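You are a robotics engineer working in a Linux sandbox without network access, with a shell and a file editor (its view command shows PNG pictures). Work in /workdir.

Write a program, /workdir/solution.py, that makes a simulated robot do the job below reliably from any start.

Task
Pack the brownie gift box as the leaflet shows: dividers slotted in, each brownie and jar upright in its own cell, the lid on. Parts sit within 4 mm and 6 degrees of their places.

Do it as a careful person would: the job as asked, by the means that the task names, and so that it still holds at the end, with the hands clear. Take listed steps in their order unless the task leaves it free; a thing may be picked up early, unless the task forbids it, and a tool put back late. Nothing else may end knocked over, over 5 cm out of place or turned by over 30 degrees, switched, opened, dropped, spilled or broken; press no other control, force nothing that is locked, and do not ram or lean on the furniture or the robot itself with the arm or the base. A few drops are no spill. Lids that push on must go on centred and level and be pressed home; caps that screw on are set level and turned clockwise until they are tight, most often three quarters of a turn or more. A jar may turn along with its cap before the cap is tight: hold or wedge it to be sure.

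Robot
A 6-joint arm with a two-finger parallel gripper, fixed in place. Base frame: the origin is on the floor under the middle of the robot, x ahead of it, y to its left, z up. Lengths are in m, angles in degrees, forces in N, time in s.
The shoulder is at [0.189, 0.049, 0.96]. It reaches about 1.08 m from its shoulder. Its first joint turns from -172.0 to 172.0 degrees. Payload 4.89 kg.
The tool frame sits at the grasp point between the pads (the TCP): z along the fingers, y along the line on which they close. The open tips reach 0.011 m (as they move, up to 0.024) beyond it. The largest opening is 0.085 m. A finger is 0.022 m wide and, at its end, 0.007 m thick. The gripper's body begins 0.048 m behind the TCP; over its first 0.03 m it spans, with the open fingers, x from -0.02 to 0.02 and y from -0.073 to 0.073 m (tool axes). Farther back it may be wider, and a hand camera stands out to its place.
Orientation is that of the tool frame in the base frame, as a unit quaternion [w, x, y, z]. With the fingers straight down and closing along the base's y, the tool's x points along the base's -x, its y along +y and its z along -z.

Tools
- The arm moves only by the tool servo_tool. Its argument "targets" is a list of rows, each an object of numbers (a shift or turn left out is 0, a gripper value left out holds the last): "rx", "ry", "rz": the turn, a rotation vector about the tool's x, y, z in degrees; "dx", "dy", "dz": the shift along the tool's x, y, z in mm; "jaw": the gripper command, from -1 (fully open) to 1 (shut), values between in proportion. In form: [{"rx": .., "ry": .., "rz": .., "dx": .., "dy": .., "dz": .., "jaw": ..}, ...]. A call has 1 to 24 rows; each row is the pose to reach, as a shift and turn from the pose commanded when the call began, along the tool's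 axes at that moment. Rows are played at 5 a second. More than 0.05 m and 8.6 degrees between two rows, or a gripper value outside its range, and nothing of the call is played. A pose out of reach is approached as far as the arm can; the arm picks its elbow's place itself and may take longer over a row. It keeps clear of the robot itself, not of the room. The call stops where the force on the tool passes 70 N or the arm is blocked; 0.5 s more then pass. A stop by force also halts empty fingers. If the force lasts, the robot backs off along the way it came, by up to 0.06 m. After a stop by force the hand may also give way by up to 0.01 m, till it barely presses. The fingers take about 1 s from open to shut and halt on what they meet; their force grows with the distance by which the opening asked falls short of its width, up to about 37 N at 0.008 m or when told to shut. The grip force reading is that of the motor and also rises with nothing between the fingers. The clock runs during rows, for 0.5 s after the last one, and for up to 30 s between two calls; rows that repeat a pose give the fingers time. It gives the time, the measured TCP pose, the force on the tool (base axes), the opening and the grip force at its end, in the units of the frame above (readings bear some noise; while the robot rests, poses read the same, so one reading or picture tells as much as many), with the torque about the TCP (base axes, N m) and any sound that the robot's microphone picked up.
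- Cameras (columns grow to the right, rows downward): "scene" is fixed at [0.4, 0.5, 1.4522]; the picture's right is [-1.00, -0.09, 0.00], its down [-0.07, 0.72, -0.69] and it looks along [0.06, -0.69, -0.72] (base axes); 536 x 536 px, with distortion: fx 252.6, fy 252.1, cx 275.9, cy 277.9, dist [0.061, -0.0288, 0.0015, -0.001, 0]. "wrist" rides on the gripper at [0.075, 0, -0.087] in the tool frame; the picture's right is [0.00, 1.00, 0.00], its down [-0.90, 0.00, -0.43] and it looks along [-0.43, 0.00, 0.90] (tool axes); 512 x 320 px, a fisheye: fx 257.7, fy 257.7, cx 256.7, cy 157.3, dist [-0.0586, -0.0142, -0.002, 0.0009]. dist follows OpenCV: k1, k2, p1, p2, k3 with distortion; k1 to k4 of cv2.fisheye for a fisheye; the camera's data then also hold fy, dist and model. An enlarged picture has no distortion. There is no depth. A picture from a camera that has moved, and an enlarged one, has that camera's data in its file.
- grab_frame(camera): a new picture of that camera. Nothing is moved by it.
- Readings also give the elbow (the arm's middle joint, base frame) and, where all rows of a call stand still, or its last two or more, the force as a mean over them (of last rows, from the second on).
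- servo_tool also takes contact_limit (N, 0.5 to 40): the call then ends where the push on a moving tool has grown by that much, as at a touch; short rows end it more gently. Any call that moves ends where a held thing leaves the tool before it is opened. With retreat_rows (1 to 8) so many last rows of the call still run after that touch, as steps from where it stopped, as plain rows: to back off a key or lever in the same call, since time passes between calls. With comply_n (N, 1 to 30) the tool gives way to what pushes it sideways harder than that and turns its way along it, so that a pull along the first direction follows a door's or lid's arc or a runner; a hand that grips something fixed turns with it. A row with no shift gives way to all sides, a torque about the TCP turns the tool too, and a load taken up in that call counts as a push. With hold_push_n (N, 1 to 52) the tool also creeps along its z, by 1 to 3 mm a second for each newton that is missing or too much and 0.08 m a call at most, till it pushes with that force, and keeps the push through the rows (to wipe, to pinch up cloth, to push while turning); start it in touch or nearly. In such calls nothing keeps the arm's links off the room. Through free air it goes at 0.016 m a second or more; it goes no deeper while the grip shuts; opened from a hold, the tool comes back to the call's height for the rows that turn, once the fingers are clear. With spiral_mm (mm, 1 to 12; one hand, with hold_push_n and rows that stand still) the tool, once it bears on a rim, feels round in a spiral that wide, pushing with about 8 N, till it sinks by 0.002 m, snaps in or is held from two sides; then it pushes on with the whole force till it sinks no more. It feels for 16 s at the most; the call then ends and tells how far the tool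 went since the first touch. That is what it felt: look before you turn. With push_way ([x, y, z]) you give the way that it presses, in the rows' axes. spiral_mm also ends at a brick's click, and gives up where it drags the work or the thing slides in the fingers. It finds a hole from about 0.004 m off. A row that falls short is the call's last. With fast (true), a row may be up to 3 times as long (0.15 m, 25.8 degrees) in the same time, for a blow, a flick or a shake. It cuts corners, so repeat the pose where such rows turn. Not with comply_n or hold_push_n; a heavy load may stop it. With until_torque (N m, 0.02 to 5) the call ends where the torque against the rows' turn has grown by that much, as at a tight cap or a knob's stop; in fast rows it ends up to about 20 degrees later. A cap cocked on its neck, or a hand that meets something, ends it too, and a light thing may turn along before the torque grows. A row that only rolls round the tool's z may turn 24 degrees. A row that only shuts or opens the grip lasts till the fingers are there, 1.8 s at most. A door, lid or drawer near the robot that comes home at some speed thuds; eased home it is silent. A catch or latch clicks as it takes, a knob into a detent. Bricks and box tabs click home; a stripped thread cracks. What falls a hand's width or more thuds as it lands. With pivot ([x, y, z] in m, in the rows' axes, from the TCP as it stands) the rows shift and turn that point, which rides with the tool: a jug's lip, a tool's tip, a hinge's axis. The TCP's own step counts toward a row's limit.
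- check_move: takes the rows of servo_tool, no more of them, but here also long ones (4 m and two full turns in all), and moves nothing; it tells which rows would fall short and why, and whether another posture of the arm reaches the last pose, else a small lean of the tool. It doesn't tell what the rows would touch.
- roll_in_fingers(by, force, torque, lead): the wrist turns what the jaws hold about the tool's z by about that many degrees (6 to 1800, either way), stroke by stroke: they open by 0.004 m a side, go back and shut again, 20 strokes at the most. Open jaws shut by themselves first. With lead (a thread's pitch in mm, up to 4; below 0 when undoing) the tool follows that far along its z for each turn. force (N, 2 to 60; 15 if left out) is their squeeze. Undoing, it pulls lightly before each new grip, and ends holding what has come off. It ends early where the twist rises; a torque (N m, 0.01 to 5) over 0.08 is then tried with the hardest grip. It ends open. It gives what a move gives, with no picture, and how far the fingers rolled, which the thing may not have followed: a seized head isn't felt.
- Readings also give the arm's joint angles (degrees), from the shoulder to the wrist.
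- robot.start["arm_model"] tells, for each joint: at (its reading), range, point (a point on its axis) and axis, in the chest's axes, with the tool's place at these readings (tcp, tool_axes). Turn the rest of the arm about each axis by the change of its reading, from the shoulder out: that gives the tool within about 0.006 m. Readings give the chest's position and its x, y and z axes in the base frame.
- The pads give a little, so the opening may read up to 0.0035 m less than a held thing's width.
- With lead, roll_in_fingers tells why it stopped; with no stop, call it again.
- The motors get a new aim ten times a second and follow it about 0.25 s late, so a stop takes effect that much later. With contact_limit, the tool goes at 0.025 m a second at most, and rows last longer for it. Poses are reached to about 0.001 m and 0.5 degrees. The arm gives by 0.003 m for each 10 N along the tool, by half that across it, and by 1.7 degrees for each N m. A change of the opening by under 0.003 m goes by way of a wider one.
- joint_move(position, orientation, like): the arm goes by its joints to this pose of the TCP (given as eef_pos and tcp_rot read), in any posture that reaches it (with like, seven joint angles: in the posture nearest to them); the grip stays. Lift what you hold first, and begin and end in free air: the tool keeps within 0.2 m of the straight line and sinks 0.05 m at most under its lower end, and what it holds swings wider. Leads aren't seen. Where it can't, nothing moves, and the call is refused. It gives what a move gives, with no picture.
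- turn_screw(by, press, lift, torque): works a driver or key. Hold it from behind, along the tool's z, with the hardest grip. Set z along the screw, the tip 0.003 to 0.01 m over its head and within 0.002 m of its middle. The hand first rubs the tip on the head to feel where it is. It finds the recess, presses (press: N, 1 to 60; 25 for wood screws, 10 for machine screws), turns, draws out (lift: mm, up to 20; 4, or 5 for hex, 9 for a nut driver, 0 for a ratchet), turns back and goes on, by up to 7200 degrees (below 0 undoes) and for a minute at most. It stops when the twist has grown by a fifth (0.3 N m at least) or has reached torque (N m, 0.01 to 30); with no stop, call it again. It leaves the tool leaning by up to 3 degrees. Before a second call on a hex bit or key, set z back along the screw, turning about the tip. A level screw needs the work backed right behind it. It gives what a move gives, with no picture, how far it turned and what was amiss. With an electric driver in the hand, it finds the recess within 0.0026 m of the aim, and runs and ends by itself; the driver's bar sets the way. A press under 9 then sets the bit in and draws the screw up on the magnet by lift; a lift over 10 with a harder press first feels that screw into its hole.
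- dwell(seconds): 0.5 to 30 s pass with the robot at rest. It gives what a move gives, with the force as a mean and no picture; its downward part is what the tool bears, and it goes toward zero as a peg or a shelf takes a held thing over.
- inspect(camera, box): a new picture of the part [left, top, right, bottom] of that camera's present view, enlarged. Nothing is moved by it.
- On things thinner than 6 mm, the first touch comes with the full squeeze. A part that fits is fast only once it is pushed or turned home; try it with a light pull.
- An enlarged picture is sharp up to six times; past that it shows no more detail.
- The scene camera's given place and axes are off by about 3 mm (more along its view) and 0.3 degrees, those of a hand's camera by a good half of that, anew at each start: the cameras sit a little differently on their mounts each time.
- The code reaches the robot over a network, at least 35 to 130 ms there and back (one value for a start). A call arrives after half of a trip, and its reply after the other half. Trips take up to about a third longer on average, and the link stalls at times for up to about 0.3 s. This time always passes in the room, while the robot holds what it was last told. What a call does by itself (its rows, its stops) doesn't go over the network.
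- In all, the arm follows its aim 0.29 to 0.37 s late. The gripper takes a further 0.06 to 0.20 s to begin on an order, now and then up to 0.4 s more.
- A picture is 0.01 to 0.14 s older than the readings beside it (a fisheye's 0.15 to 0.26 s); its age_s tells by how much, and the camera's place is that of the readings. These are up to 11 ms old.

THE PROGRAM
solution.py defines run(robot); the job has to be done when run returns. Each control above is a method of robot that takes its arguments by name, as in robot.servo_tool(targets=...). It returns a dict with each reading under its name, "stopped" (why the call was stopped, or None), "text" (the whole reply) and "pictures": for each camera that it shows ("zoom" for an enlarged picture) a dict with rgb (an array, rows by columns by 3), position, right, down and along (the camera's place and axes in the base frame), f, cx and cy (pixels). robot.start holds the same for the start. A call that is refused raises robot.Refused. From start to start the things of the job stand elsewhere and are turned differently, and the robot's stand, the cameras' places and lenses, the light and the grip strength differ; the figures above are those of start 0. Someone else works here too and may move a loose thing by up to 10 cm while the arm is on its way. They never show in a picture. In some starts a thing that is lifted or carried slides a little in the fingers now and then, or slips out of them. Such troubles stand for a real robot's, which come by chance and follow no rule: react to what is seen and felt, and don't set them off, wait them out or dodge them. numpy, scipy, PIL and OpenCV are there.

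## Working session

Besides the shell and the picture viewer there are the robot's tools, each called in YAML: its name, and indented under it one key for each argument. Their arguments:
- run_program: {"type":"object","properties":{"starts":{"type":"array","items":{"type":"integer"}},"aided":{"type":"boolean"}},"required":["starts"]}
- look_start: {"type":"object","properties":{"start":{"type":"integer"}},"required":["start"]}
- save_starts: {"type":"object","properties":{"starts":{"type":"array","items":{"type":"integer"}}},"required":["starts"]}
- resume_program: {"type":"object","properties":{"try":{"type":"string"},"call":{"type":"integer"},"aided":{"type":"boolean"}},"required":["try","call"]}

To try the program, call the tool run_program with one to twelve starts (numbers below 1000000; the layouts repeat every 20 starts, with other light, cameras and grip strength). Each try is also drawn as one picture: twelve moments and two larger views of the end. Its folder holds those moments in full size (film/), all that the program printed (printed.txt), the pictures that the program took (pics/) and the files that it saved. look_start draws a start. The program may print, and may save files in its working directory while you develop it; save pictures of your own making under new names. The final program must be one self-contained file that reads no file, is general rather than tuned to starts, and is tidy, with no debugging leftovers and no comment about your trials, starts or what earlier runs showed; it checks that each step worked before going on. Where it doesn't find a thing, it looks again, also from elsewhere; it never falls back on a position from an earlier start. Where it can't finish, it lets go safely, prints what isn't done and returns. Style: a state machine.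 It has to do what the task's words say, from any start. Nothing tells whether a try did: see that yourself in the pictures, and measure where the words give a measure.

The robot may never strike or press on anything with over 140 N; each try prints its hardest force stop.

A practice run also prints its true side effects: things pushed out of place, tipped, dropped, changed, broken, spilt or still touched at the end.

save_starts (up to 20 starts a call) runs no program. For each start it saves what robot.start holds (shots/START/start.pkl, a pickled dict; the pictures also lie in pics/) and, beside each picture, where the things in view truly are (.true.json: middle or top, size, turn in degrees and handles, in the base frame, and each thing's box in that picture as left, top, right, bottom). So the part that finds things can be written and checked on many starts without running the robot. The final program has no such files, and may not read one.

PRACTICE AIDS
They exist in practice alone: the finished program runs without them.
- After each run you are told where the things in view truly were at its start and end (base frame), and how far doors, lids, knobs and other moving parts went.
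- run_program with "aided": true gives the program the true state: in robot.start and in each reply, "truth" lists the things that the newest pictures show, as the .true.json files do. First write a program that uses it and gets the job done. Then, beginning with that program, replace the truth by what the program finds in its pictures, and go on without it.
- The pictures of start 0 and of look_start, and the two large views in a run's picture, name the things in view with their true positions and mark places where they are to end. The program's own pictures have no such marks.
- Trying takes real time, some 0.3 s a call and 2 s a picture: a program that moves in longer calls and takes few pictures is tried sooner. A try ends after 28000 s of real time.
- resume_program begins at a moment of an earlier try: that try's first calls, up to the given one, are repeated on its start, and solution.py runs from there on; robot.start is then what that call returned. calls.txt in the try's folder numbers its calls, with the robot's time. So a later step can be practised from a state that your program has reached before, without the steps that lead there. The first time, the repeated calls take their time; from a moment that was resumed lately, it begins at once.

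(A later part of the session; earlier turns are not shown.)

```bash
cd /workdir; cat src/65_find.py src/70_bench.py
```

```text
# ---------------------------------------------------------------- finding things

WHITE_OVER_TABLE = np.array([0.10, 0.08])
HUES = {"raspberry": 15, "toffee": -45, "jar": -76, "pistachio": -100}


def tints(image):
    """Red and blue against green, from log colours: these do not change with shade."""
    return image[..., ::2] - image[..., 1:2]


def along_lines(image, lines, yaw, chart):
    return cv2.filter2D(image.astype(np.float32), -1, line_kernel(lines, yaw, chart.step),
                        borderType=cv2.BORDER_CONSTANT)


def find_box(views, chart, yaws, count=1):
    """The places that best match the box's bright rim: (score, pose)."""
    scores = 0
    for view in views:
        image, valid = view.flatten(chart)
        band = rectangle_scores(image.mean(2), valid, chart, (BOX_HALF + BOX_INNER) / 2, 9 * MM, 0.15, yaws)
        scores = scores + np.maximum(band, 0)
    return peaks(scores, chart, yaws, 0.1, count)


def fit_box(views, guess):
    """The box's exact pose, together with the camera's place on its mount."""
    starts = [guess] + [guess @ shift(*corner) for corner in corners(4 * MM)]
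    return best_fit(views, box_outline(True), starts, (5, 5, 5, 0.01, 0.01, 2), (6, 4, 2.5, 1.5, 1, 0.7), calibrate=True)


def find_white(view, table):
    """The tint that white has in this light, judged from the green table around the box."""
    image, valid = view.flatten(Chart(table, (-0.2, 0.2), (-0.45, 0.45), 4 * MM))
    found = tints(image)[valid]
    rank = np.argsort(found[:, 0])
    return np.median(found[rank[len(rank) // 10:len(rank) // 3]], 0) + WHITE_OVER_TABLE


def bare_table(views, chart, white):
    """1 where the chart shows the table's green, -1 where it shows something else."""
    total = 0
    for view in views:
        image, valid = view.flatten(chart)
        red = tints(cv2.blur(image, (3, 3)))[..., 0] - white[0]
        total = total + np.clip(-1 - red / (WHITE_OVER_TABLE[0] / 2), -1, 1) * valid
    return np.clip(total, -1, 1)


def find_side_walls(views, table, white):
    """Blocks for whatever stands beyond the table's ends, as far as these are in view."""
    chart = Chart(table, (-0.18, 0.18), (-0.8, 0.8), 2 * MM)
    green = bare_table(views, chart, white)
    y = chart.local[0, :, 1][(green > 0).mean(0) > 0.15]
    return [Block.between((-0.2, end, -0.1), (1, end + side, 1), table)
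            for end, side in ((y.min(), -1), (y.max(), 1))]


def find_leaflet(views, table, white):
    chart, yaws = Chart(table, (0.05, 0.5), (-0.6, 0.5), 4 * MM), np.arange(-30, 31, 2.0)
    green, half = bare_table(views, chart, white), LEAFLET_WIDTH / 2
    lines = [((x, -half), (x, half), weight) for x, weight in ((-0.01, 0.3), (0.01, -0.2), (0.04, -0.2))]
    lines += [((0, side * (half + gap)), (0.03, side * (half + gap)), weight)
              for side in (1, -1) for gap, weight in ((0.015, 0.075), (-0.01, -0.075))]
    score, place = peaks(np.array([along_lines(green, lines, yaw, chart) for yaw in yaws]), chart, yaws, 0.1, 1)[0]
    return Fit(views, leaflet_outline(), place, (15, 15, 0.1, 0.01, 0.01, 3), (8, 4, 2)).pose if score > 0.4 else None


def find_rack(views, chart, yaws, white, blocks, places):
    """The rack's frame at the dividers' tops, given the places that still hold a divider."""
    gold, count = 0, 0
    for view in views:
        image, valid = view.flatten(chart, blocks)
        gold = gold + np.clip((white[1] - tints(image)[..., 1]) / 0.5, 0, 1) * valid
        count = count + valid
    gold, lines = gold / np.maximum(count, 1), []
    for kind, y in places:
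        half = Divider(kind, np.eye(4)).half[0]
        lines += [((-half, y), (half, y), 1)] + [((-half, y + gap), (half, y + gap), -0.3) for gap in (-0.018, 0.018)]
        for side, (gap, weight) in itertools.product((1, -1), ((-0.012, 0.2), (0.012, -0.2))):
            lines.append(((side * half, y), (side * (half + gap), y), weight))
    scores = np.array([along_lines(gold, lines, yaw, chart) for yaw in yaws]) / len(places)
    (score, place), = peaks(scores, chart, yaws, 0.1, 1)
    DBG.log('      rack', round(score, 2), DBG.P(place))  # DBG
    return place if score > 0.35 else None


def find_lid(views, chart, blocks):
    scores, yaws = 0, np.arange(-90, 90, 3.0)
    for view in views:
        image, valid = view.flatten(chart, blocks)
        band = rectangle_scores(tints(image)[..., 0], valid, chart, Lid.half - Lid.border / 2, Lid.border, 0.25, yaws)
        scores = np.maximum(scores, band)
    (score, place), = peaks(scores, chart, yaws, 0.1, 1)
    fit = Lid("lid", place).fit_standing(views, blocks)
    DBG.log('      lid', round(score, 2), round(fit.support("top"), 2), DBG.P(fit.pose))  # DBG
    return [Lid("lid", fit.pose)] if score > 0.5 and fit.support("top") > 0.5 else []


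def sweet_shapes(view, chart, blocks):
    """Places on the chart's plane that are bordered like a brownie or a jar: (score, pose, round)."""
    chart = chart.seen_in(view)
    if chart is None:
        return []
    image, valid = view.flatten(chart, blocks)
    slope_x, slope_y = np.gradient(cv2.GaussianBlur(image, (0, 0), 0.8), axis=(0, 1))
    yaws, half, radius = np.arange(0, 90, 7.5), 20.1 * MM, 19 * MM
    squares, arcs = [], np.zeros((4, *valid.shape))
    for yaw in yaws:
        c, s = np.cos(np.radians(yaw)), np.sin(np.radians(yaw))
        first, second = (np.sqrt(np.square(slope_x * p + slope_y * q) @ np.ones(3)) for p, q in ((c, s), (-s, c)))
        square = 1
        for side in range(4):
            edge, angle = np.tanh(np.maximum((first - second) * (-1) ** side, 0) / 0.08) * valid, yaw + 90 * side
            square = square * (0.03 + along_lines(edge, [((half, -0.017), (half, 0.017), 1)], angle, chart))
            arcs[side] += along_lines(edge, [((radius, -MM), (radius, MM), 1 / len(yaws))], angle, chart)
        squares.append(square)
    stacks = {False: np.array(squares), True: (arcs + 0.03).prod(0, keepdims=True)}
    return [(score, place, round_) for round_, scores in stacks.items()
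            for score, place in peaks(np.abs(scores) ** 0.25, chart, yaws, 0.012, 25) if score > 0.55]


def top_looks(view, place, white):
    """Hue and saturation of a sweet's top, and how strongly it is speckled."""
    grid = Chart(place, (-0.015, 0.0151), (-0.015, 0.0151), MM).points
    colours = logs(view.sample(view.project(grid)))
    red, blue = np.median(tints(colours), (0, 1)) - white
    slopes = np.reshape(np.gradient(cv2.GaussianBlur(colours[..., 1], (0, 0), 0.8)), (2, -1))
    speckle = np.sqrt(np.linalg.eigvalsh(np.cov(slopes))[0])
    return np.degrees(np.arctan2(blue, red)), np.hypot(red, blue), speckle


def sweet_kind(views, place, round_, white, blocks):
    """Names a sweet by the view in which glare bleaches it least."""
    top = apply(place, corners([0.012, 0.012, 0]))
    looks = [top_looks(view, place, white) for view in views if view.sees(top, blocks).all()]
    if not looks:
        return None
    hue, saturation, speckle = max(looks, key=lambda look: look[1])
    kind = min(HUES, key=lambda name: abs(hue - HUES[name]))
    if not round_ and saturation < 0.3 and -92 < hue < -55 and speckle > 0.03:
        return "blondie"
    if saturation > 0.2 and abs(hue - HUES[kind]) < 18 and round_ == (kind == "jar"):
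        return kind if speckle > 0.015 or round_ else None
    return None


def find_sweets(views, chart, white, blocks, known=()):
    """The sweets other than the known ones that stand about upright, with their tops near the chart."""
    shapes, found = [shape for view in views for shape in sweet_shapes(view, chart, blocks)], []
    for score, place, round_ in sorted(shapes, key=lambda shape: -shape[0]):
        if any(apart(place, sweet.pose) < 32 * MM for sweet in (*known, *found)):
            continue
        kind = sweet_kind(views, place, round_, white, blocks)
        if kind is None:
            continue
        fit = Sweet(kind, place).fit_standing(views, blocks)
        kind = sweet_kind(views, fit.pose, round_, white, blocks)
        DBG.log('      shape', round(score, 2), kind, np.round(fit.pose[:3, 3], 3), round(fit.support("top", "seam"), 2), round(fit.support("side"), 2))  # DBG
        if kind and fit.support("top", "seam") > 0.5:
            found.append(Sweet(kind, fit.pose))
            found[-1].fit, found[-1].score = fit, score  # DBG
    return found


# ---------------------------------------------------------------- the work bench

TABLE_SPAN = ((-0.22, 0.52), (-0.52, 0.6))
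SURVEY_SPOTS = [(-0.06, 0), (-0.06, -0.27), (0.17, -0.27), (0.17, 0), (0.24, 0.3), (-0.02, 0.28)]


class Setback(Exception):
    """A step did not work out."""


class Bench:
    """What is known of the table and the things on it, and the ways to look at them."""

    def __init__(self, robot):
        self.arm = Arm(robot)
        self.room = Room(self.arm)
        self.box = self.table = self.white = self.rack = None
        self.racked = list(RACK_PLACES)
        self.load = None

    def skin(self, opening):
        """Points on the hand and on the part that it carries."""
        blocks = self.load.blocks if self.load else []
        return np.vstack([hand_skin(round(opening, 3)), *(block.skin(0.015) for block in blocks)])

    def move(self, *goals, **options):
        if not self.arm.move(*goals, **options):
            raise Setback("a move was cut short")

    def go(self, goal, opening=None, skip=()):
        """Takes the hand to `goal` on a clear route."""
        route = self.room.route(self.arm.aim, goal, self.skin(max(self.arm.opening, opening or 0)), skip)
        if route is None:
            raise Setback("there is no clear way to move")
        self.move(*route, opening=opening)

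    def look_at(self, points, distance, yaws=(), slants=(20, 30, 40, 50)):
        """A picture of these points, taken along one of the given headings if there is room."""
        target = points.mean(0)
        outward = np.degrees(np.arctan2(*(target - self.arm.kinematics.foot)[1::-1]))
        yaws = [*yaws, outward, outward + 30, outward - 30]
        tools = [sighting(target, distance, yaw, slant, 14) for slant in slants for yaw in yaws]
        self.go(self.room.roomiest(tools, self.skin(FULL_OPENING)), FULL_OPENING)
        return self.arm.look(points)

    def look_at_table(self, spot, radius, distance=0.38, yaw=0):
        points = apply(self.table, corners([radius, radius, 0]) + (*spot, 0))
        return self.look_at(points, distance, [heading(self.table) + yaw])

    def rim_corners(self, margin):
        return apply(self.box, corners([*BOX_HALF + margin, 0]))

    def chart(self, height, step):
        return Chart(self.table @ shift(z=height), *TABLE_SPAN, step)

    def screens(self):
        """The fixtures that can hide a part."""
        return self.room.blocks(skip=["table", "walls", "jig", *self.room.parts])

    def set_box(self, box):
        self.box, self.table = box, box @ shift(z=-RIM_HEIGHT)
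        self.room.hub = apply(box, (-0.04, 0, 0.1))
        self.room.fixtures.update(
            table=[Block.between((-0.22, -1, -0.04), (1, 1, 0), self.table)],
            jig=[Block.between((*-BOX_HALF - 0.01, 0), (*BOX_HALF + 0.01, 0.016), self.table)],
            box=[Block.between((*-BOX_HALF, -RIM_HEIGHT), (*BOX_HALF, 0), box)])

    def confirm_box(self, guess):
        """Looks at a supposed place of the box from above; tells whether the box is there."""
        if guess[:3, 0] @ (guess[:3, 3] - self.arm.kinematics.foot) < 0:
            guess = guess @ turn(z=180)
        self.go(sighting(apply(guess, (0.04, -0.03, 0)), 0.42, heading(guess), 22, 18), FULL_OPENING)
        view = self.arm.look(apply(guess, corners([*BOX_HALF + 0.03, 0])))
        (_, place), = find_box([view], Chart(guess, (-0.15, 0.15), (-0.17, 0.17), 2 * MM), np.arange(-9, 9.1, 1.5))
        fit = Fit([view], box_outline(False), place, (5, 5, 3, 0.01, 0.01, 2), (4, 3, 1.5))
        DBG.log('      box', round(fit.support(), 2), DBG.P(fit.pose))  # DBG
        if fit.support() > 0.5:
            self.set_box(fit.pose)
        return self.box is not None

    def track_box(self, view, blocks=()):
        """Follows the small shifts of the box in its jig."""
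        fit = Fit([view], box_outline(False), self.box, (3, 3, 0.01, 0.01, 0.01, 0.5), (3, 1.5, 1, 0.7), blocks)
        DBG.log('      track', round(fit.support(), 2), DBG.P(inv(self.box) @ fit.pose))  # DBG
        if fit.support() > 0.5:
            self.set_box(fit.pose)

    def map_fixtures(self, views, doubt):
        """Enters the walls and the leaflet, whose ends may be out by `doubt`."""
        self.room.fixtures["walls"] = find_side_walls(views, self.table, self.white)
        leaflet = find_leaflet(views, self.table, self.white)
        if leaflet is None:
            raise Setback("the leaflet is not in view")
        half = LEAFLET_WIDTH / 2 + doubt
        self.room.fixtures["leaflet"] = [
            Block.between((0, -half, 0), (0.01, half, LEAFLET_HEIGHT), leaflet @ turn(y=LEAFLET_LEAN)),
            Block.between((0.06, -half, 0), (0.15, half, 0.09), leaflet)]

    def map_rack(self, views):
        """Enters the rack and the dividers that it still holds."""
        chart, yaws = self.chart(RACK_TOP, 2 * MM), np.arange(-180, 180, 2.0)
        if self.rack is not None:
            chart, yaws = Chart(self.rack, (-0.26, 0.26), (-0.26, 0.26), 2 * MM), np.arange(-30, 31, 2.0)
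        rack = find_rack(views, chart, yaws, self.white, self.room.fixtures["box"], self.racked)
        if rack is not None:
            self.rack = rack
            self.room.fixtures["rack"] = [
                Block.between((*-RACK_HALF, -RACK_TOP), (*RACK_HALF, RACK_HEIGHT - RACK_TOP), rack)]
            self.room.parts = [part for part in self.room.parts if not isinstance(part, Divider)]
            self.room.parts += [Divider(kind, rack @ shift(y=y)) for kind, y in self.racked]

    def remeasure(self, part, views):
        """Replaces a mapped part by what these views show of it; returns it, or None if it is gone."""
        self.room.parts.remove(part)
        blocks = self.screens() + [block for other in self.room.parts for block in other.blocks]
        fit = part.fit_standing(views, blocks)
        DBG.log('      remeasure', part.kind, round(fit.support("top", "seam"), 2), round(fit.support("side", "end"), 2), DBG.P(inv(part.pose) @ fit.pose), 'z', round(fit.pose[2, 3] - part.height - .74, 4), 'lean', round(lean(fit.pose), 1))  # DBG
        if fit.support("top", "seam") < 0.5 or any(apart(fit.pose, other.pose) < 25 * MM for other in self.room.parts):
            return None
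        if isinstance(part, Sweet) and sweet_kind(views, fit.pose, part.round, self.white, ()) not in (None, part.kind):
            return None
        self.room.parts.append(part.at(fit.pose))
        return self.room.parts[-1]

    def map_sweets(self, views, sure=()):
        """Checks the mapped parts that these views show, other than the sure ones, and enters new sweets."""
        for part in list(self.room.parts):
            showing = [view for view in views if view.sees(part.top(), self.screens()).mean() > 0.85]
            if showing and part not in sure and not isinstance(part, Divider):
                self.remeasure(part, showing)
        self.room.parts += find_sweets(views, self.chart(0.034, 1.5 * MM), self.white, self.screens(), self.room.parts)

    def map_parts(self, views, wanted):
        """Brings the map up to date, with a search for the dividers and the lid if these are wanted."""
        self.map_sweets(views)
        if Divider in wanted and self.racked:
            self.map_rack(views)
        if Lid in wanted and not self.mapped("lid"):
            self.room.parts += find_lid(views, self.chart(Lid.height, 3 * MM), self.screens())

    def mapped(self, kind):
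        return [part for part in self.room.parts if part.kind == kind]
```

```bash
cd /workdir; cat src/80_job.py; cat dev.py truth.py
```

```text
# ---------------------------------------------------------------- the job

MOST_SETBACKS = 8
RELEASE_GAP = 10 * MM
GIVE = 0.3 * MM  # by how much the arm gives for each newton along the tool
NAMES = {"long": "long divider", "short": "short divider", "toffee": "toffee brownie",
         "pistachio": "pistachio brownie", "raspberry": "raspberry brownie"}


class Packer(Bench):
    """The state machine. Each state does one thing, checks it and returns the next state.
    A state that fails raises Setback, which leads to the state in `fallback`."""

    def __init__(self, robot):
        super().__init__(robot)
        self.robot, self.steps, self.done = robot, packing_order(), []
        self.views = [View(robot.start["pictures"]["scene"]), self.arm.lens]
        self.fallback, self.setbacks, self.nudges = self.look_around, 0, 0
        self.part = self.hold = self.seat_turn = self.last_seen = None

    def run(self):
        state = self.find_box
        while state:
            DBG.tag = state.__name__; DBG.log(state.__name__, self.steps[0].kind if self.steps else '')  # DBG
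            try:
                state = state()
            except (Setback, self.robot.Refused) as setback:
                self.setbacks += 1
                DBG.say('\nSETBACK', self.arm.reply['time'], state.__name__, self.steps[0].kind if self.steps else '', setback, str(self.arm.reply.get('stopped'))[:30], np.round(apply(inv(self.table), self.arm.tool[:3, 3]) * 1000) if self.box is not None else '')  # DBG
                state = self.fallback if self.setbacks < MOST_SETBACKS else self.give_up

    @property
    def step(self):
        """The part that is due, at its place in the box."""
        return self.steps[0].at(self.box @ self.steps[0].pose)

    # ---- getting to know the table

    def find_box(self):
        chart = Chart(shift(z=TABLE_HEIGHT + RIM_HEIGHT), (-0.3, 1), (-0.9, 0.9), 4 * MM)
        if not any(self.confirm_box(guess) for _, guess in find_box(self.views, chart, np.arange(-90, 90, 3.0), 2)):
            raise Setback("the box is not in view")
        self.views = [self.arm.look()]
        self.white = find_white(self.views[0], self.table)
        self.map_fixtures(self.views, doubt=0.06)
        self.fallback = self.measure_box
        return self.measure_box

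    def look_around(self):
        """Takes new pictures from high up, in another direction each time."""
        yaw = (0, -35, 35, -70)[self.setbacks % 4]
        self.box, foot = None, self.arm.kinematics.foot
        self.go(shift(*foot[:2], TABLE_HEIGHT + 0.38) @ turn(z=yaw) @ shift(x=0.42) @ FINGERS_DOWN, FULL_OPENING)
        self.views = [View(self.robot.grab_frame(camera="scene")["pictures"]["scene"]), self.arm.look()]
        return self.find_box

    def measure_box(self):
        """Measures the box from four sides, together with the camera's place on its mount."""
        views = []
        for yaw, slant, bearing in ((0, 3, 15), (90, 18, 18), (-90, 18, 18), (0, 30, 18)):
            self.go(sighting(self.box[:3, 3], 0.22 + 0.01 * self.setbacks, heading(self.box) + yaw, slant, bearing))
            views.append(self.arm.look(self.rim_corners(6 * MM)))
        fit = fit_box(views, self.box)
        DBG.log('      CAL', round(fit.support('rim'), 2), round(fit.support('slot'), 2), DBG.P(fit.pose), DBG.P(fit.correction))  # DBG
        DBG.save('box', (fit.pose, fit.correction))  # DBG
        if fit.support() < 0.75 - 0.04 * self.setbacks:
            raise Setback("the box could not be measured")
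        self.arm.correction = fit.correction
        self.set_box(fit.pose)
        self.fallback = self.survey
        return self.survey

    def survey(self):
        views = [self.look_at_table(spot, 0.2, yaw=10 * self.setbacks) for spot in SURVEY_SPOTS]
        self.map_fixtures(views + self.views, doubt=0)
        self.map_parts(views, (Divider, Lid))
        DBG.log('      MAP', len(self.room.parts), [part.kind[:4] for part in self.room.parts])  # DBG
        self.fallback, self.setbacks = self.recover, 0
        return self.locate

    # ---- one part after the other

    def locate(self):
        """Hovers over the part that is due and measures it and its neighbours afresh."""
        candidates = self.mapped(self.step.kind)[:1 if isinstance(self.step, Divider) else None]
        if not candidates:
            return self.search
        plans = [(*plan, part) for part in candidates if (plan := self.room.plan_grasp(part))]
        if not plans:
            self.last_seen = candidates[0].pose
            self.room.parts.remove(candidates[0])
            raise Setback("there is no room for the fingers")
        _, hold, part = min(plans, key=lambda plan: plan[0])
        self.last_seen = part.pose
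        self.go(shift(z=HOVER) @ part.pose @ hold.tool(), max(hold.opening, 30 * MM))
        view = self.arm.look(part.bounds(0.05 if isinstance(part, Sweet) else 0.015))
        self.part = self.remeasure(part, [view])
        self.map_sweets([view], sure=[self.part])
        if self.part is None:
            raise Setback("the part is not where it was")
        if apart(part.pose, self.part.pose) > 10 * MM:
            return self.locate
        return self.grasp

    def search(self):
        """Looks for the part that is due: where it was last seen, then all over the table."""
        looks = [(spot, 0.19, 0.34) for spot in SURVEY_SPOTS]
        if self.last_seen is not None:
            spot = (inv(self.table) @ self.last_seen)[:2, 3]
            looks = [(spot, 0.16, 0.3)] + sorted(looks, key=lambda look: np.linalg.norm(look[0] - spot))
        for spot, radius, distance in looks:
            view = self.look_at_table(spot, radius, distance, yaw=(0, 0, 40, -40)[self.setbacks % 4])
            self.map_parts([view], (type(self.step),))
            if self.mapped(self.step.kind):
                return self.locate
        raise Setback("the part is nowhere to be seen")

    def grasp(self):
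        plan = self.room.plan_grasp(self.part)
        if plan is None:
            raise Setback("there is no room for the fingers")
        self.hold = hold = plan[1]
        tool = self.part.pose @ hold.tool()
        self.go(shift(z=25 * MM) @ tool, hold.opening, skip=[self.part])
        self.move(tool, contact_limit=6)
        self.arm.grip(self.part.squeeze(hold))
        if not self.holding():
            raise Setback("the fingers did not close on the part")
        self.room.parts.remove(self.part)
        self.part = self.part.at(tool @ inv(hold.tool(shut=True)))
        self.load = self.part.at(inv(self.arm.tool) @ self.part.pose)
        if isinstance(self.part, Divider):
            self.racked.pop(0)
        self.move(shift(z=20 * MM) @ self.arm.aim, shift(z=HOVER) @ self.arm.aim, step=25 * MM, rest=0)
        return self.carry

    def holding(self):
        return abs(self.arm.opening - self.hold.width) < min(3.5 * MM, self.hold.width / 2) \
            and self.arm.reply["finger_force"] > 4

    def seat_tool(self, yaw):
        """The tool's pose with the load in its place, turned by `yaw`."""
        return self.step.pose @ turn(z=yaw) @ inv(self.load.pose)

    def over_seat(self, yaw, height):
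        """The tool's pose with the load over its place and its foot this high above the rim."""
        return shift(z=height - self.steps[0].pose[2, 3] + self.load.height) @ self.seat_tool(yaw)

    def release_tool(self, yaw):
        """The tool's pose for letting go. The fingers do not fit into a cell and stop just above it."""
        tool = self.seat_tool(yaw)
        if not isinstance(self.step, Sweet):
            return tool
        hand = np.vstack([apply(inv(self.box) @ tool, hand_skin(self.hold.width + gap)) for gap in (0, RELEASE_GAP)])
        hand = hand[(np.abs(hand[:, :2]) < BOX_HALF + 5 * MM).all(1)]
        tops = np.where((np.abs(hand[:, :2]) < BOX_INNER - 2 * MM).all(1), Divider.height - BOX_DEPTH, 0)
        return shift(z=max((tops - hand[:, 2]).max() + 1.2 * MM, 0)) @ tool

    def carry(self):
        now, skin = swing_twist(self.arm.aim @ FINGERS_DOWN)[1], hand_skin(self.hold.opening)

        def merit(yaw):
            tool = self.release_tool(yaw)
            gap = min(self.room.clearance(t, skin, ["box", "jig"]) for t in (tool, self.over_seat(yaw, 25 * MM)))
            swing = abs(wrap(swing_twist(tool @ FINGERS_DOWN)[1] - now))
            return 3 * min(gap, 15 * MM) - (tool @ self.load.pose)[2, 3] - swing / 90 * MM

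        self.seat_turn = max(self.step.turns, key=merit)
        self.go(self.over_seat(self.seat_turn, 25 * MM))
        return self.align

    def align(self):
        """Measures how the part sits between the fingers."""
        part = self.load.at(self.arm.tool @ self.load.pose)
        view = self.arm.look(part.bounds(12 * MM))
        fit = part.fit_held(view)
        DBG.log('      held', round(fit.support(), 2), round(fit.support('end'), 2), DBG.P(inv(part.pose) @ fit.pose))  # DBG
        if fit.support() < 0.6 or not self.holding():
            raise Setback("the part is not seen in the fingers")
        self.load = part.at(inv(view.tool) @ fit.pose)
        if isinstance(part, Divider):
            self.track_box(view, part.blocks)
        return self.insert

    def insert(self):
        """Feels the part into its opening, then presses it home or lowers it as far as it goes."""
        yaw, press = self.seat_turn, self.step.press
        self.move(self.over_seat(yaw, 15 * MM), self.over_seat(yaw, 4 * MM), step=15 * MM)
        entered = self.arm.move(self.over_seat(yaw, -6 * MM), step=2 * MM, contact_limit=5)
        goal = self.release_tool(yaw)
        if entered:
            self.arm.move(shift(z=-GIVE * 1.3 * press) @ goal, step=5 * MM, contact_limit=press or 5)
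        DBG.log('      insert', entered, DBG.P(inv(self.step.pose @ turn(z=self.seat_turn)) @ self.arm.tool @ self.load.pose), round((self.arm.tool[2, 3] - goal[2, 3]) * 1000, 1), self.arm.force)  # DBG
        if abs(self.arm.tool[2, 3] - goal[2, 3]) > 2.5 * MM or not self.holding():
            raise Setback("the part did not go in")
        return self.release

    def release(self):
        self.arm.grip(self.hold.width + RELEASE_GAP)
        self.load, self.last_seen = None, self.step.pose
        self.move(shift(z=40 * MM) @ self.arm.aim, rest=0)
        return self.check

    def check(self):
        """Looks into the box, from several sides if need be; the step is done if the part sits right."""
        now = swing_twist(self.arm.aim @ FINGERS_DOWN)[1]
        yaws = sorted(heading(self.box) + np.arange(-90, 181, 90), key=lambda yaw: abs(wrap(yaw - now)))
        for attempt in range(3):
            view = self.look_at(self.rim_corners(8 * MM), 0.25, yaws[attempt:], (14 + 5 * attempt, 30))
            if self.see_seated(view):
                break
        else:
            raise Setback("the part is not in its place")
        error = inv(self.step.pose) @ self.part.pose
        if isinstance(self.part, Sweet) and self.nudges < 3:
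            if np.linalg.norm(error[:3, 3]) > 2.3 * MM or abs(heading(error)) > 3.5:
                return self.centre
        if np.linalg.norm(error[:3, 3]) > 4 * MM or abs(heading(error)) > 6:
            raise Setback("the part sits askew")
        self.done.append(self.steps.pop(0))
        self.setbacks, self.nudges, self.last_seen = 0, 0, None
        return self.locate if self.steps else self.finish

    def see_seated(self, view):
        """Measures the box and the part that is due in it; tells whether that part is there."""
        if not isinstance(self.step, Lid):
            self.track_box(view)
        step, blocks, named = self.step, [], True
        if isinstance(step, Sweet):
            dividers = [part.at(self.box @ part.pose) for part in self.done if isinstance(part, Divider)]
            blocks = box_walls(self.box) + [divider.blocks[0] for divider in dividers]
        fit = step.fit_seated(view, blocks)
        if isinstance(step, Sweet):
            named = sweet_kind([view], fit.pose, step.round, self.white, ()) == step.kind
        DBG.say(f'{self.arm.reply["time"]:.0f}', step.kind[:4], f'{fit.support("top", "seam"):.1f}', *np.round((inv(step.pose) @ fit.pose)[:2, 3] * 1000, 1), round(heading(inv(step.pose) @ fit.pose)), '' if named else 'UNNAMED', end='; ')  # DBG
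        self.part = step.at(fit.pose)
        return named and fit.support("top", "seam") > 0.45

    def centre(self):
        """Draws a sweet to the middle of its cell with a light touch of the shut fingers on its top."""
        self.nudges += 1
        yaw = swing_twist(self.arm.aim @ FINGERS_DOWN)[1] - heading(self.part.pose)
        touch = turn(z=90 * round(yaw / 90)) @ shift(z=tip_reach(0)) @ FINGERS_DOWN
        self.go(shift(z=20 * MM) @ self.part.pose @ touch, 0.0)
        self.move(shift(z=1.5 * MM) @ self.part.pose @ touch, step=6 * MM, contact_limit=3)
        self.arm.follow([self.arm.aim] * 6, hold_push_n=4)
        self.arm.move(self.step.pose @ inv(self.part.pose) @ self.arm.aim, step=MM, hold_push_n=4)
        self.move(shift(z=40 * MM) @ self.arm.aim, step=20 * MM, rest=0)
        return self.check

    # ---- setbacks and the end

    def recover(self):
        if self.load and self.holding():
            return self.put_back if self.setbacks == 5 else self.lift_out
        dropped, self.load = self.load, None
        if self.arm.opening < FULL_OPENING - 5 * MM and self.hold:
            self.arm.grip(max(self.hold.opening, self.arm.opening))
        if dropped:
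            self.last_seen = self.arm.tool
        self.rise()
        if dropped and apart(self.last_seen, self.step.pose) < 0.08:
            return self.check
        return self.locate if self.last_seen is None else self.search

    def rise(self):
        self.arm.move(shift(z=max(self.room.hub[2] - 0.03 - self.arm.aim[2, 3], 0)) @ self.arm.aim, step=20 * MM)

    def lift_out(self):
        self.rise()
        return self.level if isinstance(self.load, Divider) and self.setbacks % 2 == 0 else self.carry

    def level(self):
        """Stands a divider on the box's near wall and takes a new grip, in case it has slid."""
        wall = self.box @ shift(-(BOX_HALF[0] + BOX_INNER[0]) / 2, 0, Divider.height) @ turn(z=90)
        now = swing_twist(self.arm.aim @ FINGERS_DOWN)[1]
        upright = inv(self.hold.tool(shut=True))
        tool = min((wall @ turn(z=yaw) @ inv(upright) for yaw in self.load.turns),
                   key=lambda tool: abs(wrap(swing_twist(tool @ FINGERS_DOWN)[1] - now)))
        self.go(shift(z=30 * MM) @ tool)
        self.arm.move(tool, step=4 * MM, contact_limit=4)
        self.arm.grip(self.hold.width + 3.5 * MM)
        self.move(tool, step=4 * MM, contact_limit=8)
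        self.arm.grip(0)
        self.load = self.load.at(shift(z=self.arm.tool[2, 3] - tool[2, 3]) @ upright)
        self.move(shift(z=25 * MM) @ self.arm.aim, step=15 * MM, rest=0)
        return self.carry

    def put_back(self):
        """Sets the part down where it was picked up."""
        tool = self.part.pose @ inv(self.load.pose)
        self.rise()
        self.go(shift(z=HOVER) @ tool)
        self.move(shift(z=25 * MM) @ tool)
        self.arm.move(shift(z=-3 * MM) @ tool, step=4 * MM, contact_limit=4)
        self.arm.grip(self.hold.opening)
        self.load, self.last_seen = None, self.part.pose
        self.rise()
        self.room.parts.insert(0, self.part)
        if isinstance(self.part, Divider):
            self.racked = RACK_PLACES[-len(self.racked) - 1:]
        return self.locate

    def give_up(self):
        try:
            if self.load and self.holding():
                self.put_back()
            self.load = None
            self.arm.grip(max(self.arm.opening, self.hold.opening if self.hold else 0))
            self.rise()
        except (Setback, self.robot.Refused):
            print("The hand could not be brought clear.")
        print("Not done:", ", ".join(NAMES.get(step.kind, step.kind) for step in self.steps))

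    def finish(self):
        print("The box is packed and its lid is on.")


def run(robot):
    Packer(robot).run()
import numpy as np, cv2, json, pickle, glob
from PIL import Image
def load(path):
    p=json.load(open(path[:-4]+'.json'))
    for k in ('position','right','down','along'): p[k]=np.array(p[k])
    p['rgb']=np.array(Image.open(path).convert('RGB'))
    return p
def proj(p,X):
    X=np.asarray(X,float)
    R=np.array([p['right'],p['down'],p['along']])
    c=(X-p['position'])@R.T
    m=p.get('model')
    f=p['f'];fy=p.get('fy',f)
    if m=='fisheye':
        r=np.hypot(c[...,0],c[...,1])+1e-12;th=np.arctan2(r,c[...,2]);k=p['dist']
        td=th*(1+k[0]*th**2+k[1]*th**4+k[2]*th**6+k[3]*th**8)
        x,y=c[...,0]/r*td,c[...,1]/r*td
        x=np.where(th<1.15,x,99)
    else:
        z=np.maximum(c[...,2],1e-6)
        x,y=c[...,0]/z,c[...,1]/z
        if m=='radial':
            k1,k2,p1,p2,k3=p['dist'];r2=x*x+y*y;g=1+k1*r2+k2*r2**2+k3*r2**3
            x,y=np.where(r2<2.5,x*g+2*p1*x*y+p2*(r2+2*x*x),99),y*g+p1*(r2+2*y*y)+2*p2*x*y
    return np.stack([f*x+p['cx'],fy*y+p['cy']],-1)
def ortho(p,z,x0,x1,y0,y1,res):
    xs=np.arange(x1,x0,-res);ys=np.arange(y1,y0,-res)
    X,Y=np.meshgrid(xs,ys,indexing='ij')
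    uv=proj(p,np.stack([X,Y,np.full_like(X,z)],-1)).astype(np.float32)
    return cv2.remap(p['rgb'],uv[...,0],uv[...,1],cv2.INTER_LINEAR)
def scatter(groups,out,xr,yr,size=800):
    from PIL import ImageDraw
    im=Image.new('RGB',(size,size),'white'); d=ImageDraw.Draw(im)
    cols=['red','green','blue','orange','magenta','black','cyan','brown','gray','purple','olive','teal','gold']
    f=lambda x,y:((x-xr[0])/(xr[1]-xr[0])*size,size-(y-yr[0])/(yr[1]-yr[0])*size)
    for t in np.arange(-3,3,.2):
        d.line([f(t,yr[0]),f(t,yr[1])],fill='#ddd'); d.line([f(xr[0],t),f(xr[1],t)],fill='#ddd')
        d.text((f(t,0)[0],size-12),f'{t:.1f}',fill='black'); d.text((0,f(0,t)[1]),f'{t:.1f}',fill='black')
    for k,(n,L) in enumerate(groups.items()):
        for x,y in L: u,v=f(x,y); d.ellipse([u-2,v-2,u+2,v+2],fill=cols[k%13])
        d.text((40,10+12*k),n,fill=cols[k%13])
    im.save(out)
def views(run,tags=None):
    """Views of a run with their tags."""
    import t_core as C
    metas=[]
    with open(f'{run}/views.pkl','rb') as f:
        while True:
            try: metas.append(pickle.load(f))
            except EOFError: break
    if tags: metas=[m for m in metas if m['tag'] in tags or m['n'] in tags]
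    ims={}
    for p in sorted(glob.glob(f'{run}/pics/*.png')):
        a=np.array(Image.open(p).convert('RGB')); ims[int(a.astype(int).sum())]=(a,p)
    out=[]
    for m in metas:
        if m['key'] not in ims: continue
        v=C.View(dict(m['pic'],rgb=ims[m['key']][0]),m['correction'],m['opening']); v.tag=m['tag']; v.n=m['n']; v.path=ims[m['key']][1]; v.meta=m
        out.append(v)
    return out
def draw(v,items,scale=1,im=None):
    """items: (outline or points, pose, colour)"""
    import t_core as C
    if im is None: im=cv2.resize(v.rgb,None,fx=scale,fy=scale,interpolation=cv2.INTER_CUBIC)
    for o,P,c in items:
        pts=C.apply(P,o.points if hasattr(o,'points') else o)
        if hasattr(o,'points'):
            ray=C.unit(v.eye-pts); n=C.unit(np.cross(ray,o.along@P[:3,:3].T)); n*=np.sign((n*(o.out@P[:3,:3].T)).sum(1))[:,None]
            pts=(pts+n*o.radius[:,None])[o.turned_to(C.apply(C.inv(P),v.eye))]
        if not len(pts): continue
        for u in (v.project(pts)+.5)*scale-.5:
            if np.abs(u).max()<5000: cv2.circle(im,(int(u[0]*16),int(u[1]*16)),14,c,-1,cv2.LINE_AA,4)
    return im
def sheet(ims,out,cols=3,scale=1):
    h=max(i.shape[0] for i in ims);w=max(i.shape[1] for i in ims)
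    W=np.zeros((h*((len(ims)+cols-1)//cols),w*cols,3),np.uint8)
    for k,i in enumerate(ims): W[h*(k//cols):h*(k//cols)+i.shape[0],w*(k%cols):w*(k%cols)+i.shape[1]]=i
    if scale!=1: W=cv2.resize(W,None,fx=scale,fy=scale,interpolation=cv2.INTER_AREA)
    Image.fromarray(W).save(out)
import json,numpy as np
BOX={0:(.56,-.04,0),1:(.71,-.14,0),2:(.61,-.09,0),3:(.2974,-.425,-45),4:(.66,-.04,0),5:(.56,-.14,0),6:(.66,-.19,0),7:(.51,-.09,0),8:(.66,-.14,0),9:(.66,-.09,0),10:(.56,-.04,0),11:(.61,-.19,0),12:(.51,-.04,0),13:(.61,-.09,0),14:(.56,-.14,0),15:(.66,-.09,0),16:(.66,-.14,0),17:(.61,-.04,0),18:(.66,-.04,0),19:(.61,-.14,0)}
def things(s):
    T={}
    for c in ('scene','wrist'):
        for t in json.load(open(f'/workdir/shots/{s%20}/pics/000_{c}.true.json'))['things']: T[(t['name'],tuple(t['centre']))]=t
    return list(T.values())
```

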